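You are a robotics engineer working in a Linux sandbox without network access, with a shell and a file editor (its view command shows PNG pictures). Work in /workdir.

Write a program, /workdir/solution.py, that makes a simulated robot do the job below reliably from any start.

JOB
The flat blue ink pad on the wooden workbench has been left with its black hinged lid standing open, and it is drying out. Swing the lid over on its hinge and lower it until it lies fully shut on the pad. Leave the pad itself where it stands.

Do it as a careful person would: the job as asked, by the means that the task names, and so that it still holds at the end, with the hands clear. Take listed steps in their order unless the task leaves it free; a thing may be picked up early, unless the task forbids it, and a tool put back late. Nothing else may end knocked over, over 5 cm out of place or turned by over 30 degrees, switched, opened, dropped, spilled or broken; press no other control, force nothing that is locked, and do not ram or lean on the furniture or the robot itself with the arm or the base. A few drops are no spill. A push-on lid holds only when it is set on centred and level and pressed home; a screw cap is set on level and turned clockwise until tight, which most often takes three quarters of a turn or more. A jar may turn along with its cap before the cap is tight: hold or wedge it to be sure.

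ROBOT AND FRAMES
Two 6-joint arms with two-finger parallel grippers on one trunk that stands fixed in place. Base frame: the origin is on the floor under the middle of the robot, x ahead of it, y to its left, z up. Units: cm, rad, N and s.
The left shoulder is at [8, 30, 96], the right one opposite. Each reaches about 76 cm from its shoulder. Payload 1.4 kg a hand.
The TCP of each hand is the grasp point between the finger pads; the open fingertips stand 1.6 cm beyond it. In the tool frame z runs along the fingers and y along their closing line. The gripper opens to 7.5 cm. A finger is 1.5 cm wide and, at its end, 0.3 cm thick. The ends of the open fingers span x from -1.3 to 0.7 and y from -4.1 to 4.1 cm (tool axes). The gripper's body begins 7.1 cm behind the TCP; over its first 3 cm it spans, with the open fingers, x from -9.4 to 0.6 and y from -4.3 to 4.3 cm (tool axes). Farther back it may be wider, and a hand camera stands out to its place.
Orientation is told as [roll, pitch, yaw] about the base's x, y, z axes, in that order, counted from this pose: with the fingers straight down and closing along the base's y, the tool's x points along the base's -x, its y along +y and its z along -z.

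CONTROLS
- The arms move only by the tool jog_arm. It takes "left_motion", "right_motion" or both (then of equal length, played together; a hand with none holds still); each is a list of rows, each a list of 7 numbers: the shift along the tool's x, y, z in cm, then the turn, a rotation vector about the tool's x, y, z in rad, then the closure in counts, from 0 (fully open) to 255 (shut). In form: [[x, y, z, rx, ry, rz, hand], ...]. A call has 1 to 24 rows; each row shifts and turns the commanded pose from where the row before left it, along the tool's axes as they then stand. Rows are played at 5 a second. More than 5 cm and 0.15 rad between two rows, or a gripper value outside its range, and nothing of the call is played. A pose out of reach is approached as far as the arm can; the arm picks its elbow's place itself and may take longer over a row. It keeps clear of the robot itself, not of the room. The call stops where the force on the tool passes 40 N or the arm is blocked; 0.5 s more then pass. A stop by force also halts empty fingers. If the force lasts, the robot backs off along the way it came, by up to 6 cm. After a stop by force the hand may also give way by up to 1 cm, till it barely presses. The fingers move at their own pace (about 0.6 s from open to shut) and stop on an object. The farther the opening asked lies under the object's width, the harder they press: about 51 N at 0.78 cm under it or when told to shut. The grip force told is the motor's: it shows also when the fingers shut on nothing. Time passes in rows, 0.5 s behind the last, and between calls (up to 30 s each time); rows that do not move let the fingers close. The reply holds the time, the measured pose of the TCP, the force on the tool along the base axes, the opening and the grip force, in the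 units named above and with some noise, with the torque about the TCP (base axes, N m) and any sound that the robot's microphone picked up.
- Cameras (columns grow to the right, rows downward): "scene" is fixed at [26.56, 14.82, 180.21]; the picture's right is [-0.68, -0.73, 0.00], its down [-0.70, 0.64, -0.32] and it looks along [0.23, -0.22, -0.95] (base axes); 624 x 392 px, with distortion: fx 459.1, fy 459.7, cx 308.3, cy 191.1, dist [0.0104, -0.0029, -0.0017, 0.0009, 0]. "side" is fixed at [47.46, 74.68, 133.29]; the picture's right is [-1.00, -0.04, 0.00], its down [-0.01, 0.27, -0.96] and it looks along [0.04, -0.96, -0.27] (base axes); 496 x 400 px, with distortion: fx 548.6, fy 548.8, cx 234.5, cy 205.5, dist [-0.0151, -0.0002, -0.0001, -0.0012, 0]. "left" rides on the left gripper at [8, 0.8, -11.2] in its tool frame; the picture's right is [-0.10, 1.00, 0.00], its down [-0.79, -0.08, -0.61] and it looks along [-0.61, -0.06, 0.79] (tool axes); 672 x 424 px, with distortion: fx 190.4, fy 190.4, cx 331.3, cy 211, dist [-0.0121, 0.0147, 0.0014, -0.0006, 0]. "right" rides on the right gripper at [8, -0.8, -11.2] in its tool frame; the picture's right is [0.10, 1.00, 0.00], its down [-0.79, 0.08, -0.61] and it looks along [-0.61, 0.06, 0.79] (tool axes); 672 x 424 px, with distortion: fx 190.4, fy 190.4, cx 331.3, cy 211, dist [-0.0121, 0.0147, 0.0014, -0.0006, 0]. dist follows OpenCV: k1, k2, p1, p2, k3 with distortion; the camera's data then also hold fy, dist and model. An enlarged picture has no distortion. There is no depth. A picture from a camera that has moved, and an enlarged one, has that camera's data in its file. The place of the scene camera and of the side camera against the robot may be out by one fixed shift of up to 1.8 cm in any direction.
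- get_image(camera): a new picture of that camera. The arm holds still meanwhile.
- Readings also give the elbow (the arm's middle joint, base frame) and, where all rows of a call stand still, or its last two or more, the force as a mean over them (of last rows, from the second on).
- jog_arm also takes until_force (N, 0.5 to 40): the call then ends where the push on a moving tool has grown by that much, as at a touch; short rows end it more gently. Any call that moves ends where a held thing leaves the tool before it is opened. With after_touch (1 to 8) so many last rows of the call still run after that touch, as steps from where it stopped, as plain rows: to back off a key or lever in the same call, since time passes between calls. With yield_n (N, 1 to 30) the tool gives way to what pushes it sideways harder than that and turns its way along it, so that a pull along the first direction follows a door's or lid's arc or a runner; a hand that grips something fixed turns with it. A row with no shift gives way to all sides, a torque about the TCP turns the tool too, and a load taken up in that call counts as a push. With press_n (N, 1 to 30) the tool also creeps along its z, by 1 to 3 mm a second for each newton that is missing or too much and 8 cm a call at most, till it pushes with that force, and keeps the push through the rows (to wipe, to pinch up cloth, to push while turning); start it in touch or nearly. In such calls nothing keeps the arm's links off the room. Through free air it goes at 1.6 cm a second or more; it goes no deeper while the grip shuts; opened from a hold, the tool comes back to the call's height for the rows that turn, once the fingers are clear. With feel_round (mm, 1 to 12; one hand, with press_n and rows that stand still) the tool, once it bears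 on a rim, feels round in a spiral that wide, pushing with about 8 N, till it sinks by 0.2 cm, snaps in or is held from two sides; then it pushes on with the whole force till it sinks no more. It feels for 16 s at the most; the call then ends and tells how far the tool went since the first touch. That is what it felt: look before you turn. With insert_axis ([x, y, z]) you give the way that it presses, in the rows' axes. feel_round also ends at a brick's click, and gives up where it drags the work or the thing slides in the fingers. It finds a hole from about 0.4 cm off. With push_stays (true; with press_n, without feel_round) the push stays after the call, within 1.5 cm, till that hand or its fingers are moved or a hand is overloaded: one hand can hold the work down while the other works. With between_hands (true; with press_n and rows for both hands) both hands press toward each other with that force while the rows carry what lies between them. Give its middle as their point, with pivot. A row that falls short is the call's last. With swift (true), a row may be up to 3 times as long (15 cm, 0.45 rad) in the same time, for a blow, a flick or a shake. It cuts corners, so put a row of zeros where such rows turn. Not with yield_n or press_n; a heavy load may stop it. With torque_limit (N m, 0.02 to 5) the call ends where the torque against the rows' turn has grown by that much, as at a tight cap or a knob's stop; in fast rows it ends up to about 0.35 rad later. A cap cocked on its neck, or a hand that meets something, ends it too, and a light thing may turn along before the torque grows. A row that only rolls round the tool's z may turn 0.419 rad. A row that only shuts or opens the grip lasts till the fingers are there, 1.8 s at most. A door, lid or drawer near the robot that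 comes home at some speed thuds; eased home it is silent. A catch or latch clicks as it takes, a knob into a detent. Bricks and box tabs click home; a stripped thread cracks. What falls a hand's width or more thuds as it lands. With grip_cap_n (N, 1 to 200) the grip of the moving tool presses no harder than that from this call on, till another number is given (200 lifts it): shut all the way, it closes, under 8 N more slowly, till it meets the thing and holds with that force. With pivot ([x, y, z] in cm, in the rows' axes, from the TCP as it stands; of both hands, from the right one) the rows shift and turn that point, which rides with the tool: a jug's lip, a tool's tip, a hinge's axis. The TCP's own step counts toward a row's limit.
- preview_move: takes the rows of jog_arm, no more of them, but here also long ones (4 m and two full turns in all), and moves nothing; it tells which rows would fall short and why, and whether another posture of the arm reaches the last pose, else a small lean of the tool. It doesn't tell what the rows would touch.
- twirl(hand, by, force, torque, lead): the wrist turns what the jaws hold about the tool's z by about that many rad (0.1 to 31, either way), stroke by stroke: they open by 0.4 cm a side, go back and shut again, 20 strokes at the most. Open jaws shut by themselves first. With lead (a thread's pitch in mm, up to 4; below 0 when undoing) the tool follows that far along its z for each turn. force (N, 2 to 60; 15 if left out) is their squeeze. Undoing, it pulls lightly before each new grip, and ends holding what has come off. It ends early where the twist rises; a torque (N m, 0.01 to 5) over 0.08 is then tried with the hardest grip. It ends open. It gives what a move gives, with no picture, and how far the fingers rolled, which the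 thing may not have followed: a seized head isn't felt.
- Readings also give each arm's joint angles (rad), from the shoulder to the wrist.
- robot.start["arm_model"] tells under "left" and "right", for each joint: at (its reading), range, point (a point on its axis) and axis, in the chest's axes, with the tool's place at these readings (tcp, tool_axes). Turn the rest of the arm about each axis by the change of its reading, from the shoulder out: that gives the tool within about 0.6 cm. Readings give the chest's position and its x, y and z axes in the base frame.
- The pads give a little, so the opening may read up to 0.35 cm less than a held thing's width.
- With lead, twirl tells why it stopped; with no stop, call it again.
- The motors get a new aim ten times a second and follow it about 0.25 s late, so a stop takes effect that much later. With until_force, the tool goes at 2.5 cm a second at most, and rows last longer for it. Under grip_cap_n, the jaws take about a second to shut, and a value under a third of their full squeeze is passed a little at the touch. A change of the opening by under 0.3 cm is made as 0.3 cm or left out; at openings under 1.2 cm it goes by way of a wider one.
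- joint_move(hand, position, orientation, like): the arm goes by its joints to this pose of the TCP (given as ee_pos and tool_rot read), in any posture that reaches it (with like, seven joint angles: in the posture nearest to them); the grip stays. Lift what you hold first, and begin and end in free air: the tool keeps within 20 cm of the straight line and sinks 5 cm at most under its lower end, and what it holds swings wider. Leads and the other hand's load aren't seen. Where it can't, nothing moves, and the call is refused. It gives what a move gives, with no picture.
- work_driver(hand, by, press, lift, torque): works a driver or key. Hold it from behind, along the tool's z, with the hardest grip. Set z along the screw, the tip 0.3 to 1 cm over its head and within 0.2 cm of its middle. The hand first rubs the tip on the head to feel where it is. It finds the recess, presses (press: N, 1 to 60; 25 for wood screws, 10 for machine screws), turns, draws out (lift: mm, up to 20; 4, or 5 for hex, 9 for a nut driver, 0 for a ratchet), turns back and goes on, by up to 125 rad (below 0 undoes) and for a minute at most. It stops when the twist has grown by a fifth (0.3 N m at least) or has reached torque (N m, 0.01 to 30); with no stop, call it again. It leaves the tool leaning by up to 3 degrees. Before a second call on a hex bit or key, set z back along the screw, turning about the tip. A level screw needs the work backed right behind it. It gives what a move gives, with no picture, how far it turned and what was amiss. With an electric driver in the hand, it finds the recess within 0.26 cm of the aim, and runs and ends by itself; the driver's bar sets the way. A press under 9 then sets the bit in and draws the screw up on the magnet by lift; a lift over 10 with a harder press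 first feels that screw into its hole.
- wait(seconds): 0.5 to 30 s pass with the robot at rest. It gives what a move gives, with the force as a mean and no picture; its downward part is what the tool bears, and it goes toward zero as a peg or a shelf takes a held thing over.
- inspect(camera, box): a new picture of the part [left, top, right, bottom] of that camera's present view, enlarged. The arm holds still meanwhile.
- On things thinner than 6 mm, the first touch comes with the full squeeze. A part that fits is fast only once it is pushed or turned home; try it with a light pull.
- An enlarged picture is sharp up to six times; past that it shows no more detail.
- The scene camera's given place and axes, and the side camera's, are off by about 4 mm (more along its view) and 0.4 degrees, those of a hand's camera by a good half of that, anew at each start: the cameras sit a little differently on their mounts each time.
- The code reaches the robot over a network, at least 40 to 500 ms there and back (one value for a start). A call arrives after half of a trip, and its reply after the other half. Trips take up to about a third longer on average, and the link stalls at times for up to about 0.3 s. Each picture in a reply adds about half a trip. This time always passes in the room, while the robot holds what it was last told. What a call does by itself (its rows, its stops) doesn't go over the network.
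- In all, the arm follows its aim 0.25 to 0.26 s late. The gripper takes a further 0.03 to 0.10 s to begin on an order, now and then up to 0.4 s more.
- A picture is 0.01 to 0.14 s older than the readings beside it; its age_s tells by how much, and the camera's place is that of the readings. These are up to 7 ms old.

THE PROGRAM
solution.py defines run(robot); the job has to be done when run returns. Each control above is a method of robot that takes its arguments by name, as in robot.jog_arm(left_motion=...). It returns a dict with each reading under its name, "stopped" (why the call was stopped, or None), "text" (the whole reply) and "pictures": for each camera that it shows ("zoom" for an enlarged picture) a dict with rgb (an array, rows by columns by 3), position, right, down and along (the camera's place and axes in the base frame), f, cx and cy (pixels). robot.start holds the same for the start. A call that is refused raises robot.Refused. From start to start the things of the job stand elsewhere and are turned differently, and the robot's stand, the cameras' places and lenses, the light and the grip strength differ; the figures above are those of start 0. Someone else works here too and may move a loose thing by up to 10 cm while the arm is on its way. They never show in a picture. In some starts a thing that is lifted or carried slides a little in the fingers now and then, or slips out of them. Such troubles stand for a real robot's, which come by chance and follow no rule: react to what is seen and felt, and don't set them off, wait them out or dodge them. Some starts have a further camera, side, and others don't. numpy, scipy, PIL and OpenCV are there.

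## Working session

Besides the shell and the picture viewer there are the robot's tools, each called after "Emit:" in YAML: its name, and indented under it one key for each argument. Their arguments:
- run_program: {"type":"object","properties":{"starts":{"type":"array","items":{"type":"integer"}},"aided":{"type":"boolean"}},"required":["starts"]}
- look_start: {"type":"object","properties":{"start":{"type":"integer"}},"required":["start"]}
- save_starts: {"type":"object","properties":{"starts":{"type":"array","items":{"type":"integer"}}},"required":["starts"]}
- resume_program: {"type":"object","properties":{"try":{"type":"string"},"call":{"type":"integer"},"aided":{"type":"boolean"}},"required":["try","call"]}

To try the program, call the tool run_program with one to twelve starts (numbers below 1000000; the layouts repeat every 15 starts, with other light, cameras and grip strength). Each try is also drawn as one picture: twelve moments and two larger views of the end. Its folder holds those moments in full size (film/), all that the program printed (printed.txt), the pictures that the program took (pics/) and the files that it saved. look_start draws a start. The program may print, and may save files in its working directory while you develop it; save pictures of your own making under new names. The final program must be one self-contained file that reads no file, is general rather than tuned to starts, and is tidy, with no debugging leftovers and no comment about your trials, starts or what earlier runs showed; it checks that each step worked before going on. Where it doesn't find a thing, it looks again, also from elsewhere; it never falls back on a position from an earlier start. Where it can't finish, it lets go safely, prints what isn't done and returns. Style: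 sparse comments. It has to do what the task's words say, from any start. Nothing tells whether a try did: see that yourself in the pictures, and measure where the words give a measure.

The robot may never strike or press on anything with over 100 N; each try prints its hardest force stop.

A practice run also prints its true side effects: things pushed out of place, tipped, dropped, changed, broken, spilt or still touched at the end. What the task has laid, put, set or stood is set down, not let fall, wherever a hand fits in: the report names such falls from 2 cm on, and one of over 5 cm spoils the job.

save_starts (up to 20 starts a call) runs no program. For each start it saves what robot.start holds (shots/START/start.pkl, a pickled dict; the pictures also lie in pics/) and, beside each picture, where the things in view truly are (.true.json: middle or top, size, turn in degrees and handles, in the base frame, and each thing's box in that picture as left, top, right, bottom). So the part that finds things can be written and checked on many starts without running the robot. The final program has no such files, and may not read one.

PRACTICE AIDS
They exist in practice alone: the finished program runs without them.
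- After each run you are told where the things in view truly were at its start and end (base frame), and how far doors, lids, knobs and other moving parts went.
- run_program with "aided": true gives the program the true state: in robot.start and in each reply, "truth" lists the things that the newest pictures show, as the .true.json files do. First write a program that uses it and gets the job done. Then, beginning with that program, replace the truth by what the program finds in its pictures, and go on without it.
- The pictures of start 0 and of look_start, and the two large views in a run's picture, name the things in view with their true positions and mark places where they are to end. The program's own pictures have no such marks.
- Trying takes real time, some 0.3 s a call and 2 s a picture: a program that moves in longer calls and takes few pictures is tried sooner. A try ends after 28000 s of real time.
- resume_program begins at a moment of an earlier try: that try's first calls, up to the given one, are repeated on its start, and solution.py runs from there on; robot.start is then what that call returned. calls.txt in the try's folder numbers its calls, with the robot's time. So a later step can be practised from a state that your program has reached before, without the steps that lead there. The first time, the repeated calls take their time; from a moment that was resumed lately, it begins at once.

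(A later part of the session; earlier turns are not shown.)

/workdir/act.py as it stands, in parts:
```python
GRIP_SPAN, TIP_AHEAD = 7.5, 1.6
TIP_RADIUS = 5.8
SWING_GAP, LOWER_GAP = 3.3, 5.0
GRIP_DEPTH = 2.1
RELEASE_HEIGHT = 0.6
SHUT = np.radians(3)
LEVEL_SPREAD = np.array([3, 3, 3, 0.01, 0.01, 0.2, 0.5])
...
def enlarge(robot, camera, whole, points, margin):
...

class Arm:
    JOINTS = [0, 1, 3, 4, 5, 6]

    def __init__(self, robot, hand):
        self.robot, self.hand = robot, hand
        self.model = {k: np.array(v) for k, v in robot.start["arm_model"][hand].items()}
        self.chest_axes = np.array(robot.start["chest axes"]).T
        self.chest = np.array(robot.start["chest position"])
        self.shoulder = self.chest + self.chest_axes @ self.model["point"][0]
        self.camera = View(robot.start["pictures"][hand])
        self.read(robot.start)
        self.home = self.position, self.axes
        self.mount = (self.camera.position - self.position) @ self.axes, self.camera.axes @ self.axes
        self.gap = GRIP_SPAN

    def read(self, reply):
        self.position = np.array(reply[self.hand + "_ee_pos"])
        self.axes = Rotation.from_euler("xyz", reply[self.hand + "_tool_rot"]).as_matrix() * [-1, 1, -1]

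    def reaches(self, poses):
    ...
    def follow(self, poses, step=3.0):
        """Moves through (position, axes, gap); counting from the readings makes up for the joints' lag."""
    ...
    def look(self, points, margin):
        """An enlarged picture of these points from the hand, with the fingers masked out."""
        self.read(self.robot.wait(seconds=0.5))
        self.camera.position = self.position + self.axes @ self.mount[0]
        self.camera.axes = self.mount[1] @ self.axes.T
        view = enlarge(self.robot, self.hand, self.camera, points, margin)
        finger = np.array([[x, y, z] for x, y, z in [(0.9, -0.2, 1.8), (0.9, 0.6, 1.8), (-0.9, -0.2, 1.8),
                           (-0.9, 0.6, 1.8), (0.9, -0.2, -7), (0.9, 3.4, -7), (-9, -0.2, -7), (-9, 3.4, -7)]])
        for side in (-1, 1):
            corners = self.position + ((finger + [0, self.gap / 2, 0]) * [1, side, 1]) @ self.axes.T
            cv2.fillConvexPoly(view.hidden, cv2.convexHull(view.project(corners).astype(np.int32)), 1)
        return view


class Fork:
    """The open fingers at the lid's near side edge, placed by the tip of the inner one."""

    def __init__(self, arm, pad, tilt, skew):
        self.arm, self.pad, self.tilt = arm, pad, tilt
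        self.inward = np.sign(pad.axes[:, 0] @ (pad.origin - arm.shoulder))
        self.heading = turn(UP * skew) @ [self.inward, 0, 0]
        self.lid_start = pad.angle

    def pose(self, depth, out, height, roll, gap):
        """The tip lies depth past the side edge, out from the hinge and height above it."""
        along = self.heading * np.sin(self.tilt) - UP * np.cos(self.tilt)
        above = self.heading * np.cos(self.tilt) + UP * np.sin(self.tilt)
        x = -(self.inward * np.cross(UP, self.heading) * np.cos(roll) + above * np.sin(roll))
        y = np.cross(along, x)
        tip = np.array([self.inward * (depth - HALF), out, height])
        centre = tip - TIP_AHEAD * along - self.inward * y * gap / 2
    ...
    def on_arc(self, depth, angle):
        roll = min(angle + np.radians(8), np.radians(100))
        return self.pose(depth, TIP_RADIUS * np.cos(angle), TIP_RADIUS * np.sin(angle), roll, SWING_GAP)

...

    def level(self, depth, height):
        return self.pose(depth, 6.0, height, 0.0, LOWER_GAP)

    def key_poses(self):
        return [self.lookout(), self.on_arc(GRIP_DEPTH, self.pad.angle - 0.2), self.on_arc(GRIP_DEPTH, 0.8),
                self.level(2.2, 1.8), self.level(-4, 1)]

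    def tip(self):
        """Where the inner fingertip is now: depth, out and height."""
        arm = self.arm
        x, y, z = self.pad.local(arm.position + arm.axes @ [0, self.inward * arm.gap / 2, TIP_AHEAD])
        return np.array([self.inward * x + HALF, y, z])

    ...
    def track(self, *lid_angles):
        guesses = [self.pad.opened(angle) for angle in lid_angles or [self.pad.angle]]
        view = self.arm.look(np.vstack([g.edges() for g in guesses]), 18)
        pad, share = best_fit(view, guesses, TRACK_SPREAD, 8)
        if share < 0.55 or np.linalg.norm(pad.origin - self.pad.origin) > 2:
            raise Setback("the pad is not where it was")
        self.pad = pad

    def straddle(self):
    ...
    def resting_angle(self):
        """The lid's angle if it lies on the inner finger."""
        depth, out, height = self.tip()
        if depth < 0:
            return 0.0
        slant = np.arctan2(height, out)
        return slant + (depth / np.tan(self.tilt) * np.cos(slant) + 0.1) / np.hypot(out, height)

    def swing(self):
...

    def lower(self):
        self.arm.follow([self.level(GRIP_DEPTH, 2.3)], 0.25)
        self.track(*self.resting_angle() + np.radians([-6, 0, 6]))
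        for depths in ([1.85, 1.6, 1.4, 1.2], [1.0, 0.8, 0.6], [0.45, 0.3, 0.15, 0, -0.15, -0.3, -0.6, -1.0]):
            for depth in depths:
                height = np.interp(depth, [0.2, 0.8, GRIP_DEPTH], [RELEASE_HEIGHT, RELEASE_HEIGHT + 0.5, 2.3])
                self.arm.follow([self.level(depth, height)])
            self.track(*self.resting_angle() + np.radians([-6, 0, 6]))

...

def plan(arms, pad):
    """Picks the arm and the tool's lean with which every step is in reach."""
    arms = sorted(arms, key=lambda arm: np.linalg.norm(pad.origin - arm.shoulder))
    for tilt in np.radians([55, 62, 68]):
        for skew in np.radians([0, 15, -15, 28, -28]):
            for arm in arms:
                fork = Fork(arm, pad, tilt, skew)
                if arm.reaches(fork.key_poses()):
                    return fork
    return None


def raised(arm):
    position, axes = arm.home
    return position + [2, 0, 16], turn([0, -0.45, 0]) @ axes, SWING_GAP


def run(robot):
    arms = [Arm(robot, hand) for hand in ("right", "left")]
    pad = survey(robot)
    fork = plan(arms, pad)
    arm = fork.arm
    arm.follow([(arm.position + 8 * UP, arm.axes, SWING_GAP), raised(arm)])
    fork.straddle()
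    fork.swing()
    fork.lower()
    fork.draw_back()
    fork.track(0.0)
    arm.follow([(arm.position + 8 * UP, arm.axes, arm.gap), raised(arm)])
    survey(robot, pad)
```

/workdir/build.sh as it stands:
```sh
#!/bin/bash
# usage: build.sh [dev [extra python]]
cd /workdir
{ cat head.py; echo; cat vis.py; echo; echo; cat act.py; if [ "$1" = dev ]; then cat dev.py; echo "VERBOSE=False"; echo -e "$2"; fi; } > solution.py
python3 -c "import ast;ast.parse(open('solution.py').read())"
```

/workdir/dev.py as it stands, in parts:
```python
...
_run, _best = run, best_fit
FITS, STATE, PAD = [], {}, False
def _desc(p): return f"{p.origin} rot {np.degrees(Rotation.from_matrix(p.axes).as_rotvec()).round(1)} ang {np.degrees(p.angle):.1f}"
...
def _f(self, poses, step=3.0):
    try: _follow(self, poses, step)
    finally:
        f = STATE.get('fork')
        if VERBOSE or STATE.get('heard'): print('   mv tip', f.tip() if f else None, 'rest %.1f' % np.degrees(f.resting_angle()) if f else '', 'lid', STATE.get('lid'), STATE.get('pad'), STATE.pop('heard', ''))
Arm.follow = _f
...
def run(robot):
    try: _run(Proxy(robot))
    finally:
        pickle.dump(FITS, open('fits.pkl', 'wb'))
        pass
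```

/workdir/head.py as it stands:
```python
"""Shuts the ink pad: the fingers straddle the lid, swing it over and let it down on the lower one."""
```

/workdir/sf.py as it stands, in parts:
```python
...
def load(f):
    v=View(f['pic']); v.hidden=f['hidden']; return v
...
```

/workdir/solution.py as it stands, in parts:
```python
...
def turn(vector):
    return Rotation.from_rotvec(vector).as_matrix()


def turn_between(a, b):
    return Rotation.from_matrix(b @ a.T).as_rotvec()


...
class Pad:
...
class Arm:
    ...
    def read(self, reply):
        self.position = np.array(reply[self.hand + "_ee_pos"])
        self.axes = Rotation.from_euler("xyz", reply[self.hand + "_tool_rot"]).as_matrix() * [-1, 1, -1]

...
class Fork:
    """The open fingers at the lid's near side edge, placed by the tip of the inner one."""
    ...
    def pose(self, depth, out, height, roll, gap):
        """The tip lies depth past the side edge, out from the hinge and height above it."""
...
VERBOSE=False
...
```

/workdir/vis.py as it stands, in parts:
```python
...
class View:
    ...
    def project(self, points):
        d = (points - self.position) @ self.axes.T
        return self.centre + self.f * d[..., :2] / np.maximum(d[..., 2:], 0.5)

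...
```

```bash
cd /workdir && ./build.sh && cat > t_jac.py <<'E'
import pickle,types
exec(open('solution.py').read())
np.set_printoptions(precision=3,suppress=True,linewidth=200)
for st,y in ((0,-1.4),(0,-11.4)):
    rb=types.SimpleNamespace(start=pickle.load(open(f'shots/{st}/start.pkl','rb')))
    arm=Arm(rb,'right'); pad=Pad([63,y-3.6,90.8],np.eye(3),1.6); f=Fork(arm,pad,np.radians(55),0)
    m=arm.model; J=arm.JOINTS
    def ik(position,axes,_=None):
        low, high = m["range"][J].T; low[2]=0.3
        def misses(joints):
            p, r = m["tcp"], m["tool_axes"].T
            for k, q in zip(J[::-1], joints[::-1]):
                step = turn(m["axis"][k] * (q - m["at"][k]))
                p, r = m["point"][k] + step @ (p - m["point"][k]), step @ r
            return np.r_[arm.chest + arm.chest_axes @ p - position, 20 * turn_between(arm.chest_axes @ r, axes)]
        return least_squares(misses,m['at'][J],bounds=(low,high)).x
    q=ik(*f.pose(1.3,5.3,1.8,np.radians(22),3)); print('q',q)
    for nm,d in (('down',(0,0,-1)),('back',(-1,0,0)),('-along',(-.82,0,.57)),('-above',(-.57,0,-.82)),('out',(0,1,0))):
        print(nm, ik(*f.pose(1.3+d[0],5.3+d[1],1.8+d[2],np.radians(22),3))-q)
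    print('roll-5deg', ik(*f.pose(1.3,5.3,1.8,np.radians(17),3))-q)
    for k in range(6):
        dq=np.zeros(6); dq[k]=0.01
        def fk(joints):
            p, r = m["tcp"], m["tool_axes"].T
            for kk, qq in zip(J[::-1], joints[::-1]):
                step = turn(m["axis"][kk] * (qq - m["at"][kk]))
                p, r = m["point"][kk] + step @ (p - m["point"][kk]), step @ r
            return p+r@[0,1.5,1.6]
        print('  joint',J[k],'0.01 ->',fk(q+dq)-fk(q))
E
python3 t_jac.py
```

```text
q [ 0.707  0.837  1.097  0.38   2.132 -0.731]
down [ 0.     0.007  0.028 -0.035  0.     0.   ]
back [ 0.013 -0.035  0.062 -0.021  0.009  0.01 ]
-along [ 0.01  -0.033  0.035  0.003  0.008  0.008]
-above [ 0.007 -0.014  0.058 -0.04   0.005  0.006]
out [ 0.014  0.035 -0.064  0.035  0.011  0.012]
roll-5deg [ 0.006  0.003  0.004 -0.005  0.004 -0.083]
  joint 0 0.01 -> [-0.306  0.526  0.   ]
  joint 1 0.01 -> [-0.028 -0.024 -0.578]
  joint 3 0.01 -> [-0.162 -0.138 -0.381]
  joint 4 0.01 -> [-0.137 -0.117 -0.131]
  joint 5 0.01 -> [ 0.03  -0.164  0.077]
  joint 6 0.01 -> [-0.02   0.031 -0.029]
q [ 0.542  0.582  1.544  0.129  2.007 -0.855]
down [ 0.     0.013  0.021 -0.034  0.     0.   ]
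back [ 0.011 -0.031  0.049 -0.014  0.009  0.008]
-along [ 0.009 -0.033  0.027  0.008  0.007  0.007]
-above [ 0.006 -0.007  0.046 -0.036  0.005  0.004]
out [ 0.018  0.02  -0.034  0.019  0.014  0.013]
roll-5deg [ 0.007  0.002  0.006 -0.007  0.005 -0.083]
  joint 0 0.01 -> [-0.206  0.527  0.   ]
  joint 1 0.01 -> [-0.031 -0.019 -0.537]
  joint 3 0.01 -> [-0.22  -0.132 -0.391]
  joint 4 0.01 -> [-0.152 -0.091 -0.151]
  joint 5 0.01 -> [ 0.014 -0.172  0.063]
  joint 6 0.01 -> [-0.02   0.031 -0.029]
```

```bash
cd /workdir && cp act.py act_old.py && python3 - <<'E'
s=open('act.py').read()
s=s.replace('''GRIP_SPAN, TIP_AHEAD = 7.5, 1.6
TIP_RADIUS = 5.8
SWING_GAP, LOWER_GAP = 3.3, 5.0
GRIP_DEPTH = 2.1
RELEASE_HEIGHT = 0.6
''','''GRIP_SPAN, TIP_AHEAD = 7.5, 1.6
TIP_RADIUS, TIP_DEPTH, SWING_GAP = 5.7, 1.8, 3.0
LOWER_FROM, RELEASE_HEIGHT = 1.8, 0.35
''').replace('GRIP_DEPTH','TIP_DEPTH')
s=s.replace('''class Arm:
''','''def fingertip(view, expected):
    """The top of the dark finger that stands near this pixel."""
    reach = int(0.065 * view.f)
    left, top = np.maximum(expected.astype(int) - reach, 0)
    window = view.light[top:top + 5 * reach // 2, left:left + 2 * reach]
    dark = window < 0.55 * np.percentile(window, 3) + 0.45 * np.percentile(window, 75)
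    labels, count = ndimage.label(ndimage.binary_opening(dark, iterations=2))
    if not count:
        return np.zeros(2)
    rows, columns = np.nonzero(labels == 1 + np.bincount(labels.ravel())[1:].argmax())
    return np.array([left + columns[rows < rows[0] + 6].mean(), top + rows[0]])


class Arm:
''')
s=s.replace('''        self.gap = GRIP_SPAN

    def read(self, reply):
''','''        self.gap = GRIP_SPAN
        self.camera_shift = np.zeros(3)

    def read(self, reply):
        self.opening = reply[self.hand + "_opening"]
''')
s=s.replace('''        view = enlarge(self.robot, self.hand, self.camera, points, margin)
''','''        view = enlarge(self.robot, self.hand, self.camera, points, margin)
        view.position += self.axes @ self.camera_shift
''')
s=s.replace('''        return view


class Fork:''','''        return view

    def calibrate(self):
        """Corrects the hand camera's place by where it sees the two fingertips."""
        tips = np.array([[0.7, side * (self.opening / 2 + 0.165), TIP_AHEAD] for side in (-1, 1)])
        view = self.look(self.position + tips @ self.axes.T, 28)

        def pixels(shift):
            return view.project(self.position + (tips - shift) @ self.axes.T)

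        seen = [fingertip(view, expected) for expected in pixels(0)]
        found = least_squares(lambda shift: (pixels(shift) - seen).ravel(), np.zeros(3))
        good = np.abs(found.fun).max() < 2.5 and np.linalg.norm(found.x) < 1.5
        if good:
            self.camera_shift += found.x
        return good


class Fork:''')
s=s.replace("arm.axes @ [0, self.inward * arm.gap / 2, TIP_AHEAD]","arm.axes @ [0, self.inward * arm.opening / 2, TIP_AHEAD]")
s=s.replace('''    def level(self, depth, height):
        return self.pose(depth, 6.0, height, 0.0, LOWER_GAP)

''','')
s=s.replace('''                self.level(2.2, 1.8), self.level(-4, 1)]''','''                self.on_arc(TIP_DEPTH, 0.3), self.on_arc(-3, 0.4)]''')
s=s.replace("roll = min(angle + np.radians(8), np.radians(100))","roll = min(angle + np.radians(np.interp(angle, [0.4, 0.9], [-2, 8])), np.radians(100))")
a=s.index("    def lower(self):"); b=s.index("def plan(")
s=s[:a]+'''    def release_height(self):
        """How high the inner fingertip would pass the side edge if the jaws opened now."""
        depth, _, height = self.tip()
        x, _, z = self.arm.axes[:, 1] @ self.pad.axes
        return height - depth * z / (self.inward * x)

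    def nudge(self, back, rise):
        arm = self.arm
        arm.follow([(arm.position + self.pad.axes @ [-self.inward * back, 0, rise], arm.axes, arm.gap)])

    def follow_lid(self):
        self.track(*self.resting_angle() + np.radians([-6, 0, 6]))

    def line_up(self):
        """Creeps back under the lid, never forward: that would wedge the finger in and shove the pad."""
        for short in (0.3, 0.04, 0.04):
            moves = 0
            while (miss := RELEASE_HEIGHT - self.release_height()) > short and moves < 20:
                self.nudge(np.clip(0.4 * miss, 0.05, 0.2), np.clip(0.5 * (LOWER_FROM - self.tip()[2]), -0.1, 0.15))
                moves += 1
            if moves:
                self.follow_lid()

    def lower(self):
        """Opens the jaws bit by bit, which moves the inner finger far more smoothly than the arm can."""
        arm = self.arm
        while self.tip()[0] > -0.15 and arm.gap < GRIP_SPAN - 0.3:
            arm.follow([(arm.position, arm.axes, arm.gap + 0.32)])
        for _ in range(12):
            if self.tip()[0] < -0.3:
                break
            self.nudge(0.12, 0.5 * (RELEASE_HEIGHT - self.tip()[2]))

    def draw_back(self):
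        self.nudge(1.0, 0.7)
        self.nudge(4.0, 3.0)


'''+s[b:]
s=s.replace("turn([0, -0.45, 0]) @ axes, SWING_GAP","turn([0, -0.45, 0]) @ axes, GRIP_SPAN")
s=s.replace('''arm.axes, SWING_GAP), raised(arm)])
    fork.straddle()
    fork.swing()
''','''arm.axes, GRIP_SPAN), raised(arm)])
    print(arm.calibrate(), arm.camera_shift)
    fork.straddle()
    fork.swing()
    fork.line_up()
''').replace("    fork.track(0.0)\n","")
open('act.py','w').write(s)
d=open('dev.py').read()
d=d.replace("""print('   mv tip', f.tip() if f else None, 'rest %.1f' % np.degrees(f.resting_angle()) if f else '',""","""print('   mv tip', f.tip() if f else None, 'gap %.1f rel %.2f rest %.1f' % (self.opening, f.release_height(), np.degrees(f.resting_angle())) if f else '',""")
d=d.replace("if VERBOSE or STATE.get('heard')","if (VERBOSE and f and f.tip()[2] < 3) or STATE.get('heard')")
d=d.replace("""        pickle.dump(FITS, open('fits.pkl', 'wb'))
        pass""","""        pickle.dump(FITS, open('fits.pkl', 'wb'))
        open('log.txt', 'w').write('\\n'.join(LOG)); _print(LOG[-1])""")
d=d.replace("FITS, STATE, PAD = [], {}, False","""FITS, STATE, LOG = [], {}, ['']
import builtins
_print = builtins.print
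def print(*a): LOG.append(' '.join(map(str, a)))""")
open('dev.py','w').write(d)
E
./build.sh dev "VERBOSE=True"
```

```text
(no output)
```

Emit:
run_program:
  starts: [0,1]
  aided: true

```text
start 0: the program ran to its end; ended at 60 s after 52 calls; force stops 0; side effects: none; picture: runs/009_start0/film.png
truly, at the start (base frame, cm): ink pad lid middle [63.0, -10.7, 94.4], turned to 92.2 degrees (shut 0.0, open 180.0); stock card middle [54.8, 21.0, 90.0], turned -90.0 degrees; boxed bulb middle [57.8, 37.0, 95.7], turned -77.0 degrees; boxed bulb middle [54.8, 48.0, 95.7], turned -90.0 degrees; stock card middle [53.8, 5.0, 90.0], turned -85.0 degrees; right dispatch bench drawer middle [64.5, -15.9, 77.8], slid to 0.0 (shut 0.0, open 41.5); ink pad middle [63.0, -6.4, 90.7], turned -180.0 degrees; boxed bulb middle [56.8, 60.0, 95.7], turned -78.0 degrees; rubber stamp middle [73.8, 20.2, 93.9], turned -90.0 degrees; desk fan speed dial middle [67.3, -52.0, 94.7], turned to 0.0 degrees (shut 0.0, open 120.0); sponge middle [76.8, -23.0, 91.6]; front open carton flap middle [75.3, 40.0, 107.8], turned to 135.0 degrees (shut 0.0, open 150.0); desk fan middle [74.3, -52.0, 109.9], turned -90.0 degrees
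truly, at the end (base frame, cm): ink pad lid middle [63.0, -6.4, 91.4], turned to -0.0 degrees (shut 0.0, open 180.0); stock card middle [54.8, 21.0, 90.0], turned -90.0 degrees; boxed bulb middle [57.8, 37.0, 95.7], turned -77.0 degrees; boxed bulb middle [54.8, 48.0, 95.7], turned -90.0 degrees; stock card middle [53.8, 5.0, 90.0], turned -85.0 degrees; boxed bulb middle [56.8, 60.0, 95.7], turned -78.0 degrees; ink pad middle [63.0, -6.4, 90.7], turned -180.0 degrees; rubber stamp middle [73.8, 20.2, 93.9], turned -90.0 degrees; desk fan speed dial middle [67.3, -52.0, 94.7], turned to 0.0 degrees (shut 0.0, open 120.0); desk fan vanes middle [70.1, -52.0, 116.5], turned to 0.0 degrees (shut 0.0, open 180.0); sponge middle [76.8, -23.0, 91.6]; right dispatch bench drawer middle [64.5, -15.9, 77.8], slid to 0.0 (shut 0.0, open 41.5); desk fan middle [74.3, -52.0, 109.9], turned -90.0 degrees; front open carton flap middle [75.3, 40.0, 107.8], turned to 135.0 degrees (shut 0.0, open 150.0)
truly, parts that move: ink pad lid turns from 0 (shut) to 180 (open) degrees: 92.2 at the start, -0 to 92.2 on the way, -0 at the end; right dispatch bench drawer slides from 0 (shut) to 415 (open) mm: 0 at the start, 0 to 0 on the way, 0 at the end; desk fan speed dial turns from 0 (shut) to 120 (open) degrees: 0 at the start, 0 to 0 on the way, 0 at the end; front open carton flap turns from 0 (shut) to 150 (open) degrees: 135 at the start, 135 to 135 on the way, 135 at the end; desk fan vanes turns from 0 (shut) to 180 (open) degrees: 0 at the start, 0 to 0 on the way, 0 at the end; right open carton flap turns from 0 (shut) to 150 (open) degrees: 118 at the start, 118 to 118 on the way, 118 at the end
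fit10 [ 62.56 -10.1   90.14] rot [-0.3  0.8  0.2] ang 0.2 true -0.0 sh 1.00 tip  0.5s

start 1: the program ran to its end; ended at 80 s after 56 calls; force stops 0; side effects: none; picture: runs/009_start1/film.png
truly, at the start (base frame, cm): ink pad lid middle [63.0, -10.7, 94.4], turned to 92.2 degrees (shut 0.0, open 180.0); stock card middle [54.8, 21.0, 90.0], turned -90.0 degrees; boxed bulb middle [57.8, 37.0, 95.7], turned -77.0 degrees; boxed bulb middle [54.8, 48.0, 95.7], turned -90.0 degrees; stock card middle [53.8, 5.0, 90.0], turned -85.0 degrees; right dispatch bench drawer middle [64.5, -15.9, 77.8], slid to 0.0 (shut 0.0, open 41.5); ink pad middle [63.0, -6.4, 90.7], turned -180.0 degrees; boxed bulb middle [56.8, 60.0, 95.7], turned -78.0 degrees; desk fan speed dial middle [67.3, -52.0, 94.7], turned to 0.0 degrees (shut 0.0, open 120.0); sponge middle [76.8, -23.0, 91.6]; front open carton flap middle [75.3, 40.0, 107.8], turned to 135.0 degrees (shut 0.0, open 150.0); desk fan middle [74.3, -52.0, 109.9], turned -90.0 degrees
truly, at the end (base frame, cm): ink pad lid middle [63.1, -6.3, 91.4], turned to -0.0 degrees (shut 0.0, open 180.0); stock card middle [54.8, 21.0, 90.0], turned -90.0 degrees; boxed bulb middle [57.8, 37.0, 95.7], turned -77.0 degrees; boxed bulb middle [54.8, 48.0, 95.7], turned -90.0 degrees; stock card middle [53.8, 5.0, 90.0], turned -85.0 degrees; ink pad middle [63.1, -6.3, 90.7], turned 180.0 degrees; desk fan speed dial middle [67.3, -52.0, 94.7], turned to 0.0 degrees (shut 0.0, open 120.0); boxed bulb middle [56.8, 60.0, 95.7], turned -78.0 degrees; right dispatch bench drawer middle [64.5, -15.9, 77.8], slid to 0.0 (shut 0.0, open 41.5); desk fan vanes middle [70.1, -52.0, 116.5], turned to 0.0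 degrees (shut 0.0, open 180.0); sponge middle [76.8, -23.0, 91.6]; desk fan middle [74.3, -52.0, 109.9], turned -90.0 degrees; front open carton flap middle [75.3, 40.0, 107.8], turned to 135.0 degrees (shut 0.0, open 150.0)
truly, parts that move: ink pad lid turns from 0 (shut) to 180 (open) degrees: 92.2 at the start, -0 to 92.2 on the way, -0 at the end; right dispatch bench drawer slides from 0 (shut) to 415 (open) mm: 0 at the start, 0 to 0 on the way, 0 at the end; desk fan speed dial turns from 0 (shut) to 120 (open) degrees: 0 at the start, 0 to 0 on the way, 0 at the end; front open carton flap turns from 0 (shut) to 150 (open) degrees: 135 at the start, 135 to 135 on the way, 135 at the end; desk fan vanes turns from 0 (shut) to 180 (open) degrees: 0 at the start, 0 to 0 on the way, 0 at the end; right open carton flap turns from 0 (shut) to 150 (open) degrees: 118 at the start, 118 to 118 on the way, 118 at the end
fit9 [62.73 -9.98 89.51] rot [ 0.   0.5 -0.2] ang -0.2 true -0.0 sh 0.99 tip  0.5s
```

```bash
cd /workdir && for s in 0 1; do cut -c1-150 runs/009_start$s/log.txt | sed 's/\[63.0, -6.4, 90.7\]/P/'; echo; done
```

```text
fit0 [ 62.54 -10.17  90.02] rot [-0.2  0.4 -0.2] ang 92.5 true 92.2 sh 0.90 tip  3.0s
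plan right 55 [1. 0. 0.]
True [ 0.48 -0.04 -0.19]
fit1 [ 63.16 -11.61  88.45] rot [-4.   4.3 -0.1] ang 92.2 true 92.2 sh 0.91 tip [-7.59  3.57 11.27] 1.2s
fit2 [ 63.25 -11.14  88.56] rot [-3.5  4.5  0. ] ang 92.3 true 92.2 sh 0.81 tip [-3.13  0.61  5.32] 0.8s
fit3 [ 63.23 -11.1   88.74] rot [-3.4  4.6 -0. ] ang 92.5 true 92.2 sh 0.80 tip [-0.93  1.25  5.95] 0.7s
fit4 [ 63.27 -11.01  88.91] rot [-3.4  4.7  0. ] ang 92.4 true 92.2 sh 0.79 tip [1.68 1.   5.27] 0.8s
fit5 [ 63.25 -10.81  89.24] rot [-3.5  4.6  0.4] ang 83.3 true 83.2 sh 0.80 tip [1.99 2.43 4.69] 1.3s
fit6 [ 63.51 -10.8   89.53] rot [-3.5  4.2  0.5] ang 58.8 true 58.9 sh 0.77 tip [1.64 4.23 3.46] 1.2s
   mv tip [1.81 5.19 2.6 ] gap 3.0 rel 0.00 rest 38.8 lid 35.4 (P, -180.0) 
fit7 [ 63.79 -10.75  89.78] rot [-3.5  4.1  0.9] ang 34.3 true 34.5 sh 0.73 tip [1.58 5.16 2.25] 1.3s
   mv tip [1.53 5.21 2.23] gap 3.0 rel 0.04 rest 34.2 lid 33.5 (P, -180.0) 
   mv tip [1.36 5.21 1.83] gap 3.0 rel -0.09 rest 29.7 lid 29.2 (P, -180.0) 
   mv tip [1.28 5.24 1.59] gap 3.0 rel -0.20 rest 26.9 lid 26.0 (P, -180.0) 
   mv tip [1.08 5.31 1.42] gap 3.0 rel -0.08 rest 23.6 lid 23.4 (P, -180.0) 
   mv tip [1.01 5.37 1.42] gap 3.0 rel 0.01 rest 22.9 lid 22.6 (P, -180.0) 
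   mv tip [0.93 5.37 1.26] gap 3.0 rel -0.03 rest 20.8 lid 20.8 (P, -180.0) 
   mv tip [0.75 5.47 1.33] gap 3.0 rel 0.29 rest 19.9 lid 20.3 (P, -180.0) 
fit8 [ 63.83 -10.76  89.78] rot [-3.4  4.1  1.1] ang 20.1 true 20.3 sh 0.70 tip [0.73 5.51 1.3 ] 0.7s
   mv tip [0.65 5.51 1.38] gap 3.0 rel 0.48 rest 19.5 lid 20.3 (P, -180.0) 
fit9 [ 63.87 -10.74  89.75] rot [-3.5  3.9  0.9] ang 20.6 true 20.6 sh 0.64 tip [0.59 5.46 1.45] 0.7s
   mv tip [0.49 5.48 1.36] gap 3.4 rel 0.69 rest 18.3 lid 19.2 (P, -180.0) 
   mv tip [0.36 5.5  1.41] gap 3.6 rel 0.91 rest 17.8 lid 18.4 (P, -180.0) 
   mv tip [0.29 5.53 1.3 ] gap 3.9 rel 0.90 rest 16.2 lid 16.7 (P, -180.0) 
   mv tip [0.16 5.63 1.15] gap 4.4 rel 0.93 rest 13.6 lid 14.2 (P, -180.0) 
   mv tip [0.08 5.68 1.04] gap 4.6 rel 0.93 rest 12.0 lid 12.2 (P, -180.0) 
   mv tip [0.01 5.73 0.93] gap 4.9 rel 0.93 rest 10.3 lid 10.5 (P, -180.0) 
   mv tip [-0.1   5.8   0.82] gap 5.3 rel 0.95 rest 0.0 lid 8.9 (P, -180.0) 
   mv tip [-0.17  5.85  0.71] gap 5.5 rel 0.95 rest 0.0 lid 7.3 (P, -180.0) 
   !! jog_arm ['heard: thud']
   mv tip [-0.32  5.77  0.54] gap 5.5 rel 0.99 rest 0.0 lid -0.0 (P, -180.0) HEARD
   mv tip [-1.11  5.85  1.29] gap 5.5 rel 2.83 rest 0.0 lid -0.0 (P, -180.0) 
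fit10 [ 62.56 -10.1   90.14] rot [-0.3  0.8  0.2] ang 0.2 true -0.0 sh 1.00 tip  0.5s


fit0 [ 62.65 -10.07  89.64] rot [-0.2  0.3  0.1] ang 92.1 true 92.2 sh 0.94 tip  2.8s
plan right 55 [1. 0. 0.]
True [-0.48  0.29  0.31]
fit1 [63.22 -9.87 90.43] rot [0.7 0.8 0.6] ang 92.3 true 92.2 sh 0.93 tip [-6.91  2.81  9.21] 1.2s
fit2 [ 63.24 -10.02  90.54] rot [0.9 0.6 0.9] ang 91.7 true 92.2 sh 0.86 tip [-2.46  1.38  6.23] 0.8s
fit3 [63.31 -9.95 90.56] rot [1.  0.5 1.7] ang 91.4 true 92.2 sh 0.81 tip [-1.46  1.19  5.08] 0.8s
fit4 [ 63.09 -10.14  90.67] rot [ 0.5  0.7 -0.1] ang 92.4 true 92.2 sh 0.78 tip [2.05 1.22 5.82] 0.7s
fit5 [63.01 -9.91 90.63] rot [0.5 0.6 0.1] ang 83.1 true 83.1 sh 0.78 tip [2.   2.48 4.95] 1.3s
fit6 [63.09 -9.91 90.63] rot [0.6 0.2 0.2] ang 60.4 true 60.4 sh 0.77 tip [1.6  4.05 3.67] 1.2s
   mv tip [2.03 5.39 2.83] gap 3.0 rel -0.14 rest 40.4 lid 37.7 ([63.1, -6.3, 90.7], 180.0) 
fit7 [63.19 -9.87 90.58] rot [ 0.4  0.1 -0.3] ang 37.8 true 37.5 sh 0.77 tip [1.88 5.31 2.87] 1.2s
   mv tip [1.85 5.36 2.81] gap 3.0 rel 0.15 rest 39.5 lid 37.1 ([63.1, -6.3, 90.7], 180.0) 
   mv tip [1.85 5.36 2.81] gap 3.0 rel 0.15 rest 39.5 lid 36.9 ([63.1, -6.3, 90.7], 180.0) 
   mv tip [1.78 5.33 2.58] gap 3.0 rel 0.02 rest 37.7 lid 34.9 ([63.1, -6.3, 90.7], 180.0) 
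   mv tip [1.64 5.45 2.36] gap 3.0 rel 0.01 rest 34.5 lid 31.4 ([63.1, -6.3, 90.7], 180.0) 
   mv tip [1.41 5.38 1.95] gap 3.0 rel -0.06 rest 30.3 lid 26.4 ([63.1, -6.3, 90.7], 180.0) 
   mv tip [1.28 5.37 1.7 ] gap 3.0 rel -0.11 rest 27.3 lid 24.1 ([63.1, -6.3, 90.7], 180.0) 
   mv tip [1.06 5.39 1.4 ] gap 3.0 rel -0.09 rest 23.0 lid 20.5 ([63.1, -6.3, 90.7], 180.0) 
   mv tip [0.99 5.42 1.35] gap 3.0 rel -0.03 rest 21.9 lid 19.8 ([63.1, -6.3, 90.7], 180.0) 
   mv tip [0.93 5.42 1.33] gap 3.0 rel 0.03 rest 21.3 lid 19.2 ([63.1, -6.3, 90.7], 180.0) 
   mv tip [0.78 5.33 1.37] gap 3.0 rel 0.28 rest 21.0 lid 19.1 ([63.1, -6.3, 90.7], 180.0) 
   mv tip [0.68 5.41 1.5 ] gap 3.0 rel 0.54 rest 21.2 lid 19.5 ([63.0, -6.3, 90.7], 180.0) 
fit8 [63.2  -9.88 90.64] rot [ 0.6  0.1 -0.1] ang 19.9 true 19.5 sh 0.67 tip [0.68 5.45 1.42] 0.7s
   mv tip [0.66 5.44 1.26] gap 3.3 rel 0.33 rest 18.7 lid 18.0 ([63.1, -6.3, 90.7], 180.0) 
   mv tip [0.57 5.51 1.15] gap 3.6 rel 0.35 rest 16.8 lid 16.4 ([63.1, -6.3, 90.7], 180.0) 
   mv tip [0.46 5.57 1.  ] gap 4.0 rel 0.35 rest 14.4 lid 14.1 ([63.1, -6.3, 90.7], 180.0) 
   mv tip [0.39 5.61 0.88] gap 4.3 rel 0.33 rest 12.7 lid 12.3 ([63.1, -6.3, 90.7], 180.0) 
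   mv tip [0.29 5.7  0.77] gap 4.6 rel 0.36 rest 10.7 lid 10.5 ([63.1, -6.3, 90.7], 180.0) 
   mv tip [0.21 5.75 0.64] gap 4.9 rel 0.34 rest 8.8 lid 8.6 ([63.1, -6.3, 90.7], 180.0) 
   mv tip [0.14 5.79 0.53] gap 5.2 rel 0.34 rest 7.2 lid 6.7 ([63.1, -6.3, 90.7], 180.0) 
   mv tip [0.03 5.85 0.38] gap 5.6 rel 0.34 rest 4.9 lid 4.6 ([63.1, -6.3, 90.7], 180.0) 
   mv tip [-0.05  5.91  0.26] gap 5.9 rel 0.33 rest 0.0 lid 3.1 ([63.1, -6.3, 90.7], 180.0) 
   !! jog_arm ['heard: thud']
   mv tip [-0.12  5.96  0.14] gap 6.2 rel 0.32 rest 0.0 lid -0.0 ([63.1, -6.3, 90.7], 180.0) HEARD
   mv tip [-0.21  6.04  0.04] gap 6.5 rel 0.34 rest 0.0 lid -0.0 ([63.1, -6.3, 90.7], 180.0) 
   mv tip [-0.32  6.08  0.19] gap 6.5 rel 0.63 rest 0.0 lid -0.0 ([63.1, -6.3, 90.7], 180.0) 
   mv tip [-1.24  6.12  1.39] gap 6.5 rel 3.15 rest 0.0 lid -0.0 ([63.1, -6.3, 90.7], 180.0) 
fit9 [62.73 -9.98 89.51] rot [ 0.   0.5 -0.2] ang -0.2 true -0.0 sh 0.99 tip  0.5s
```

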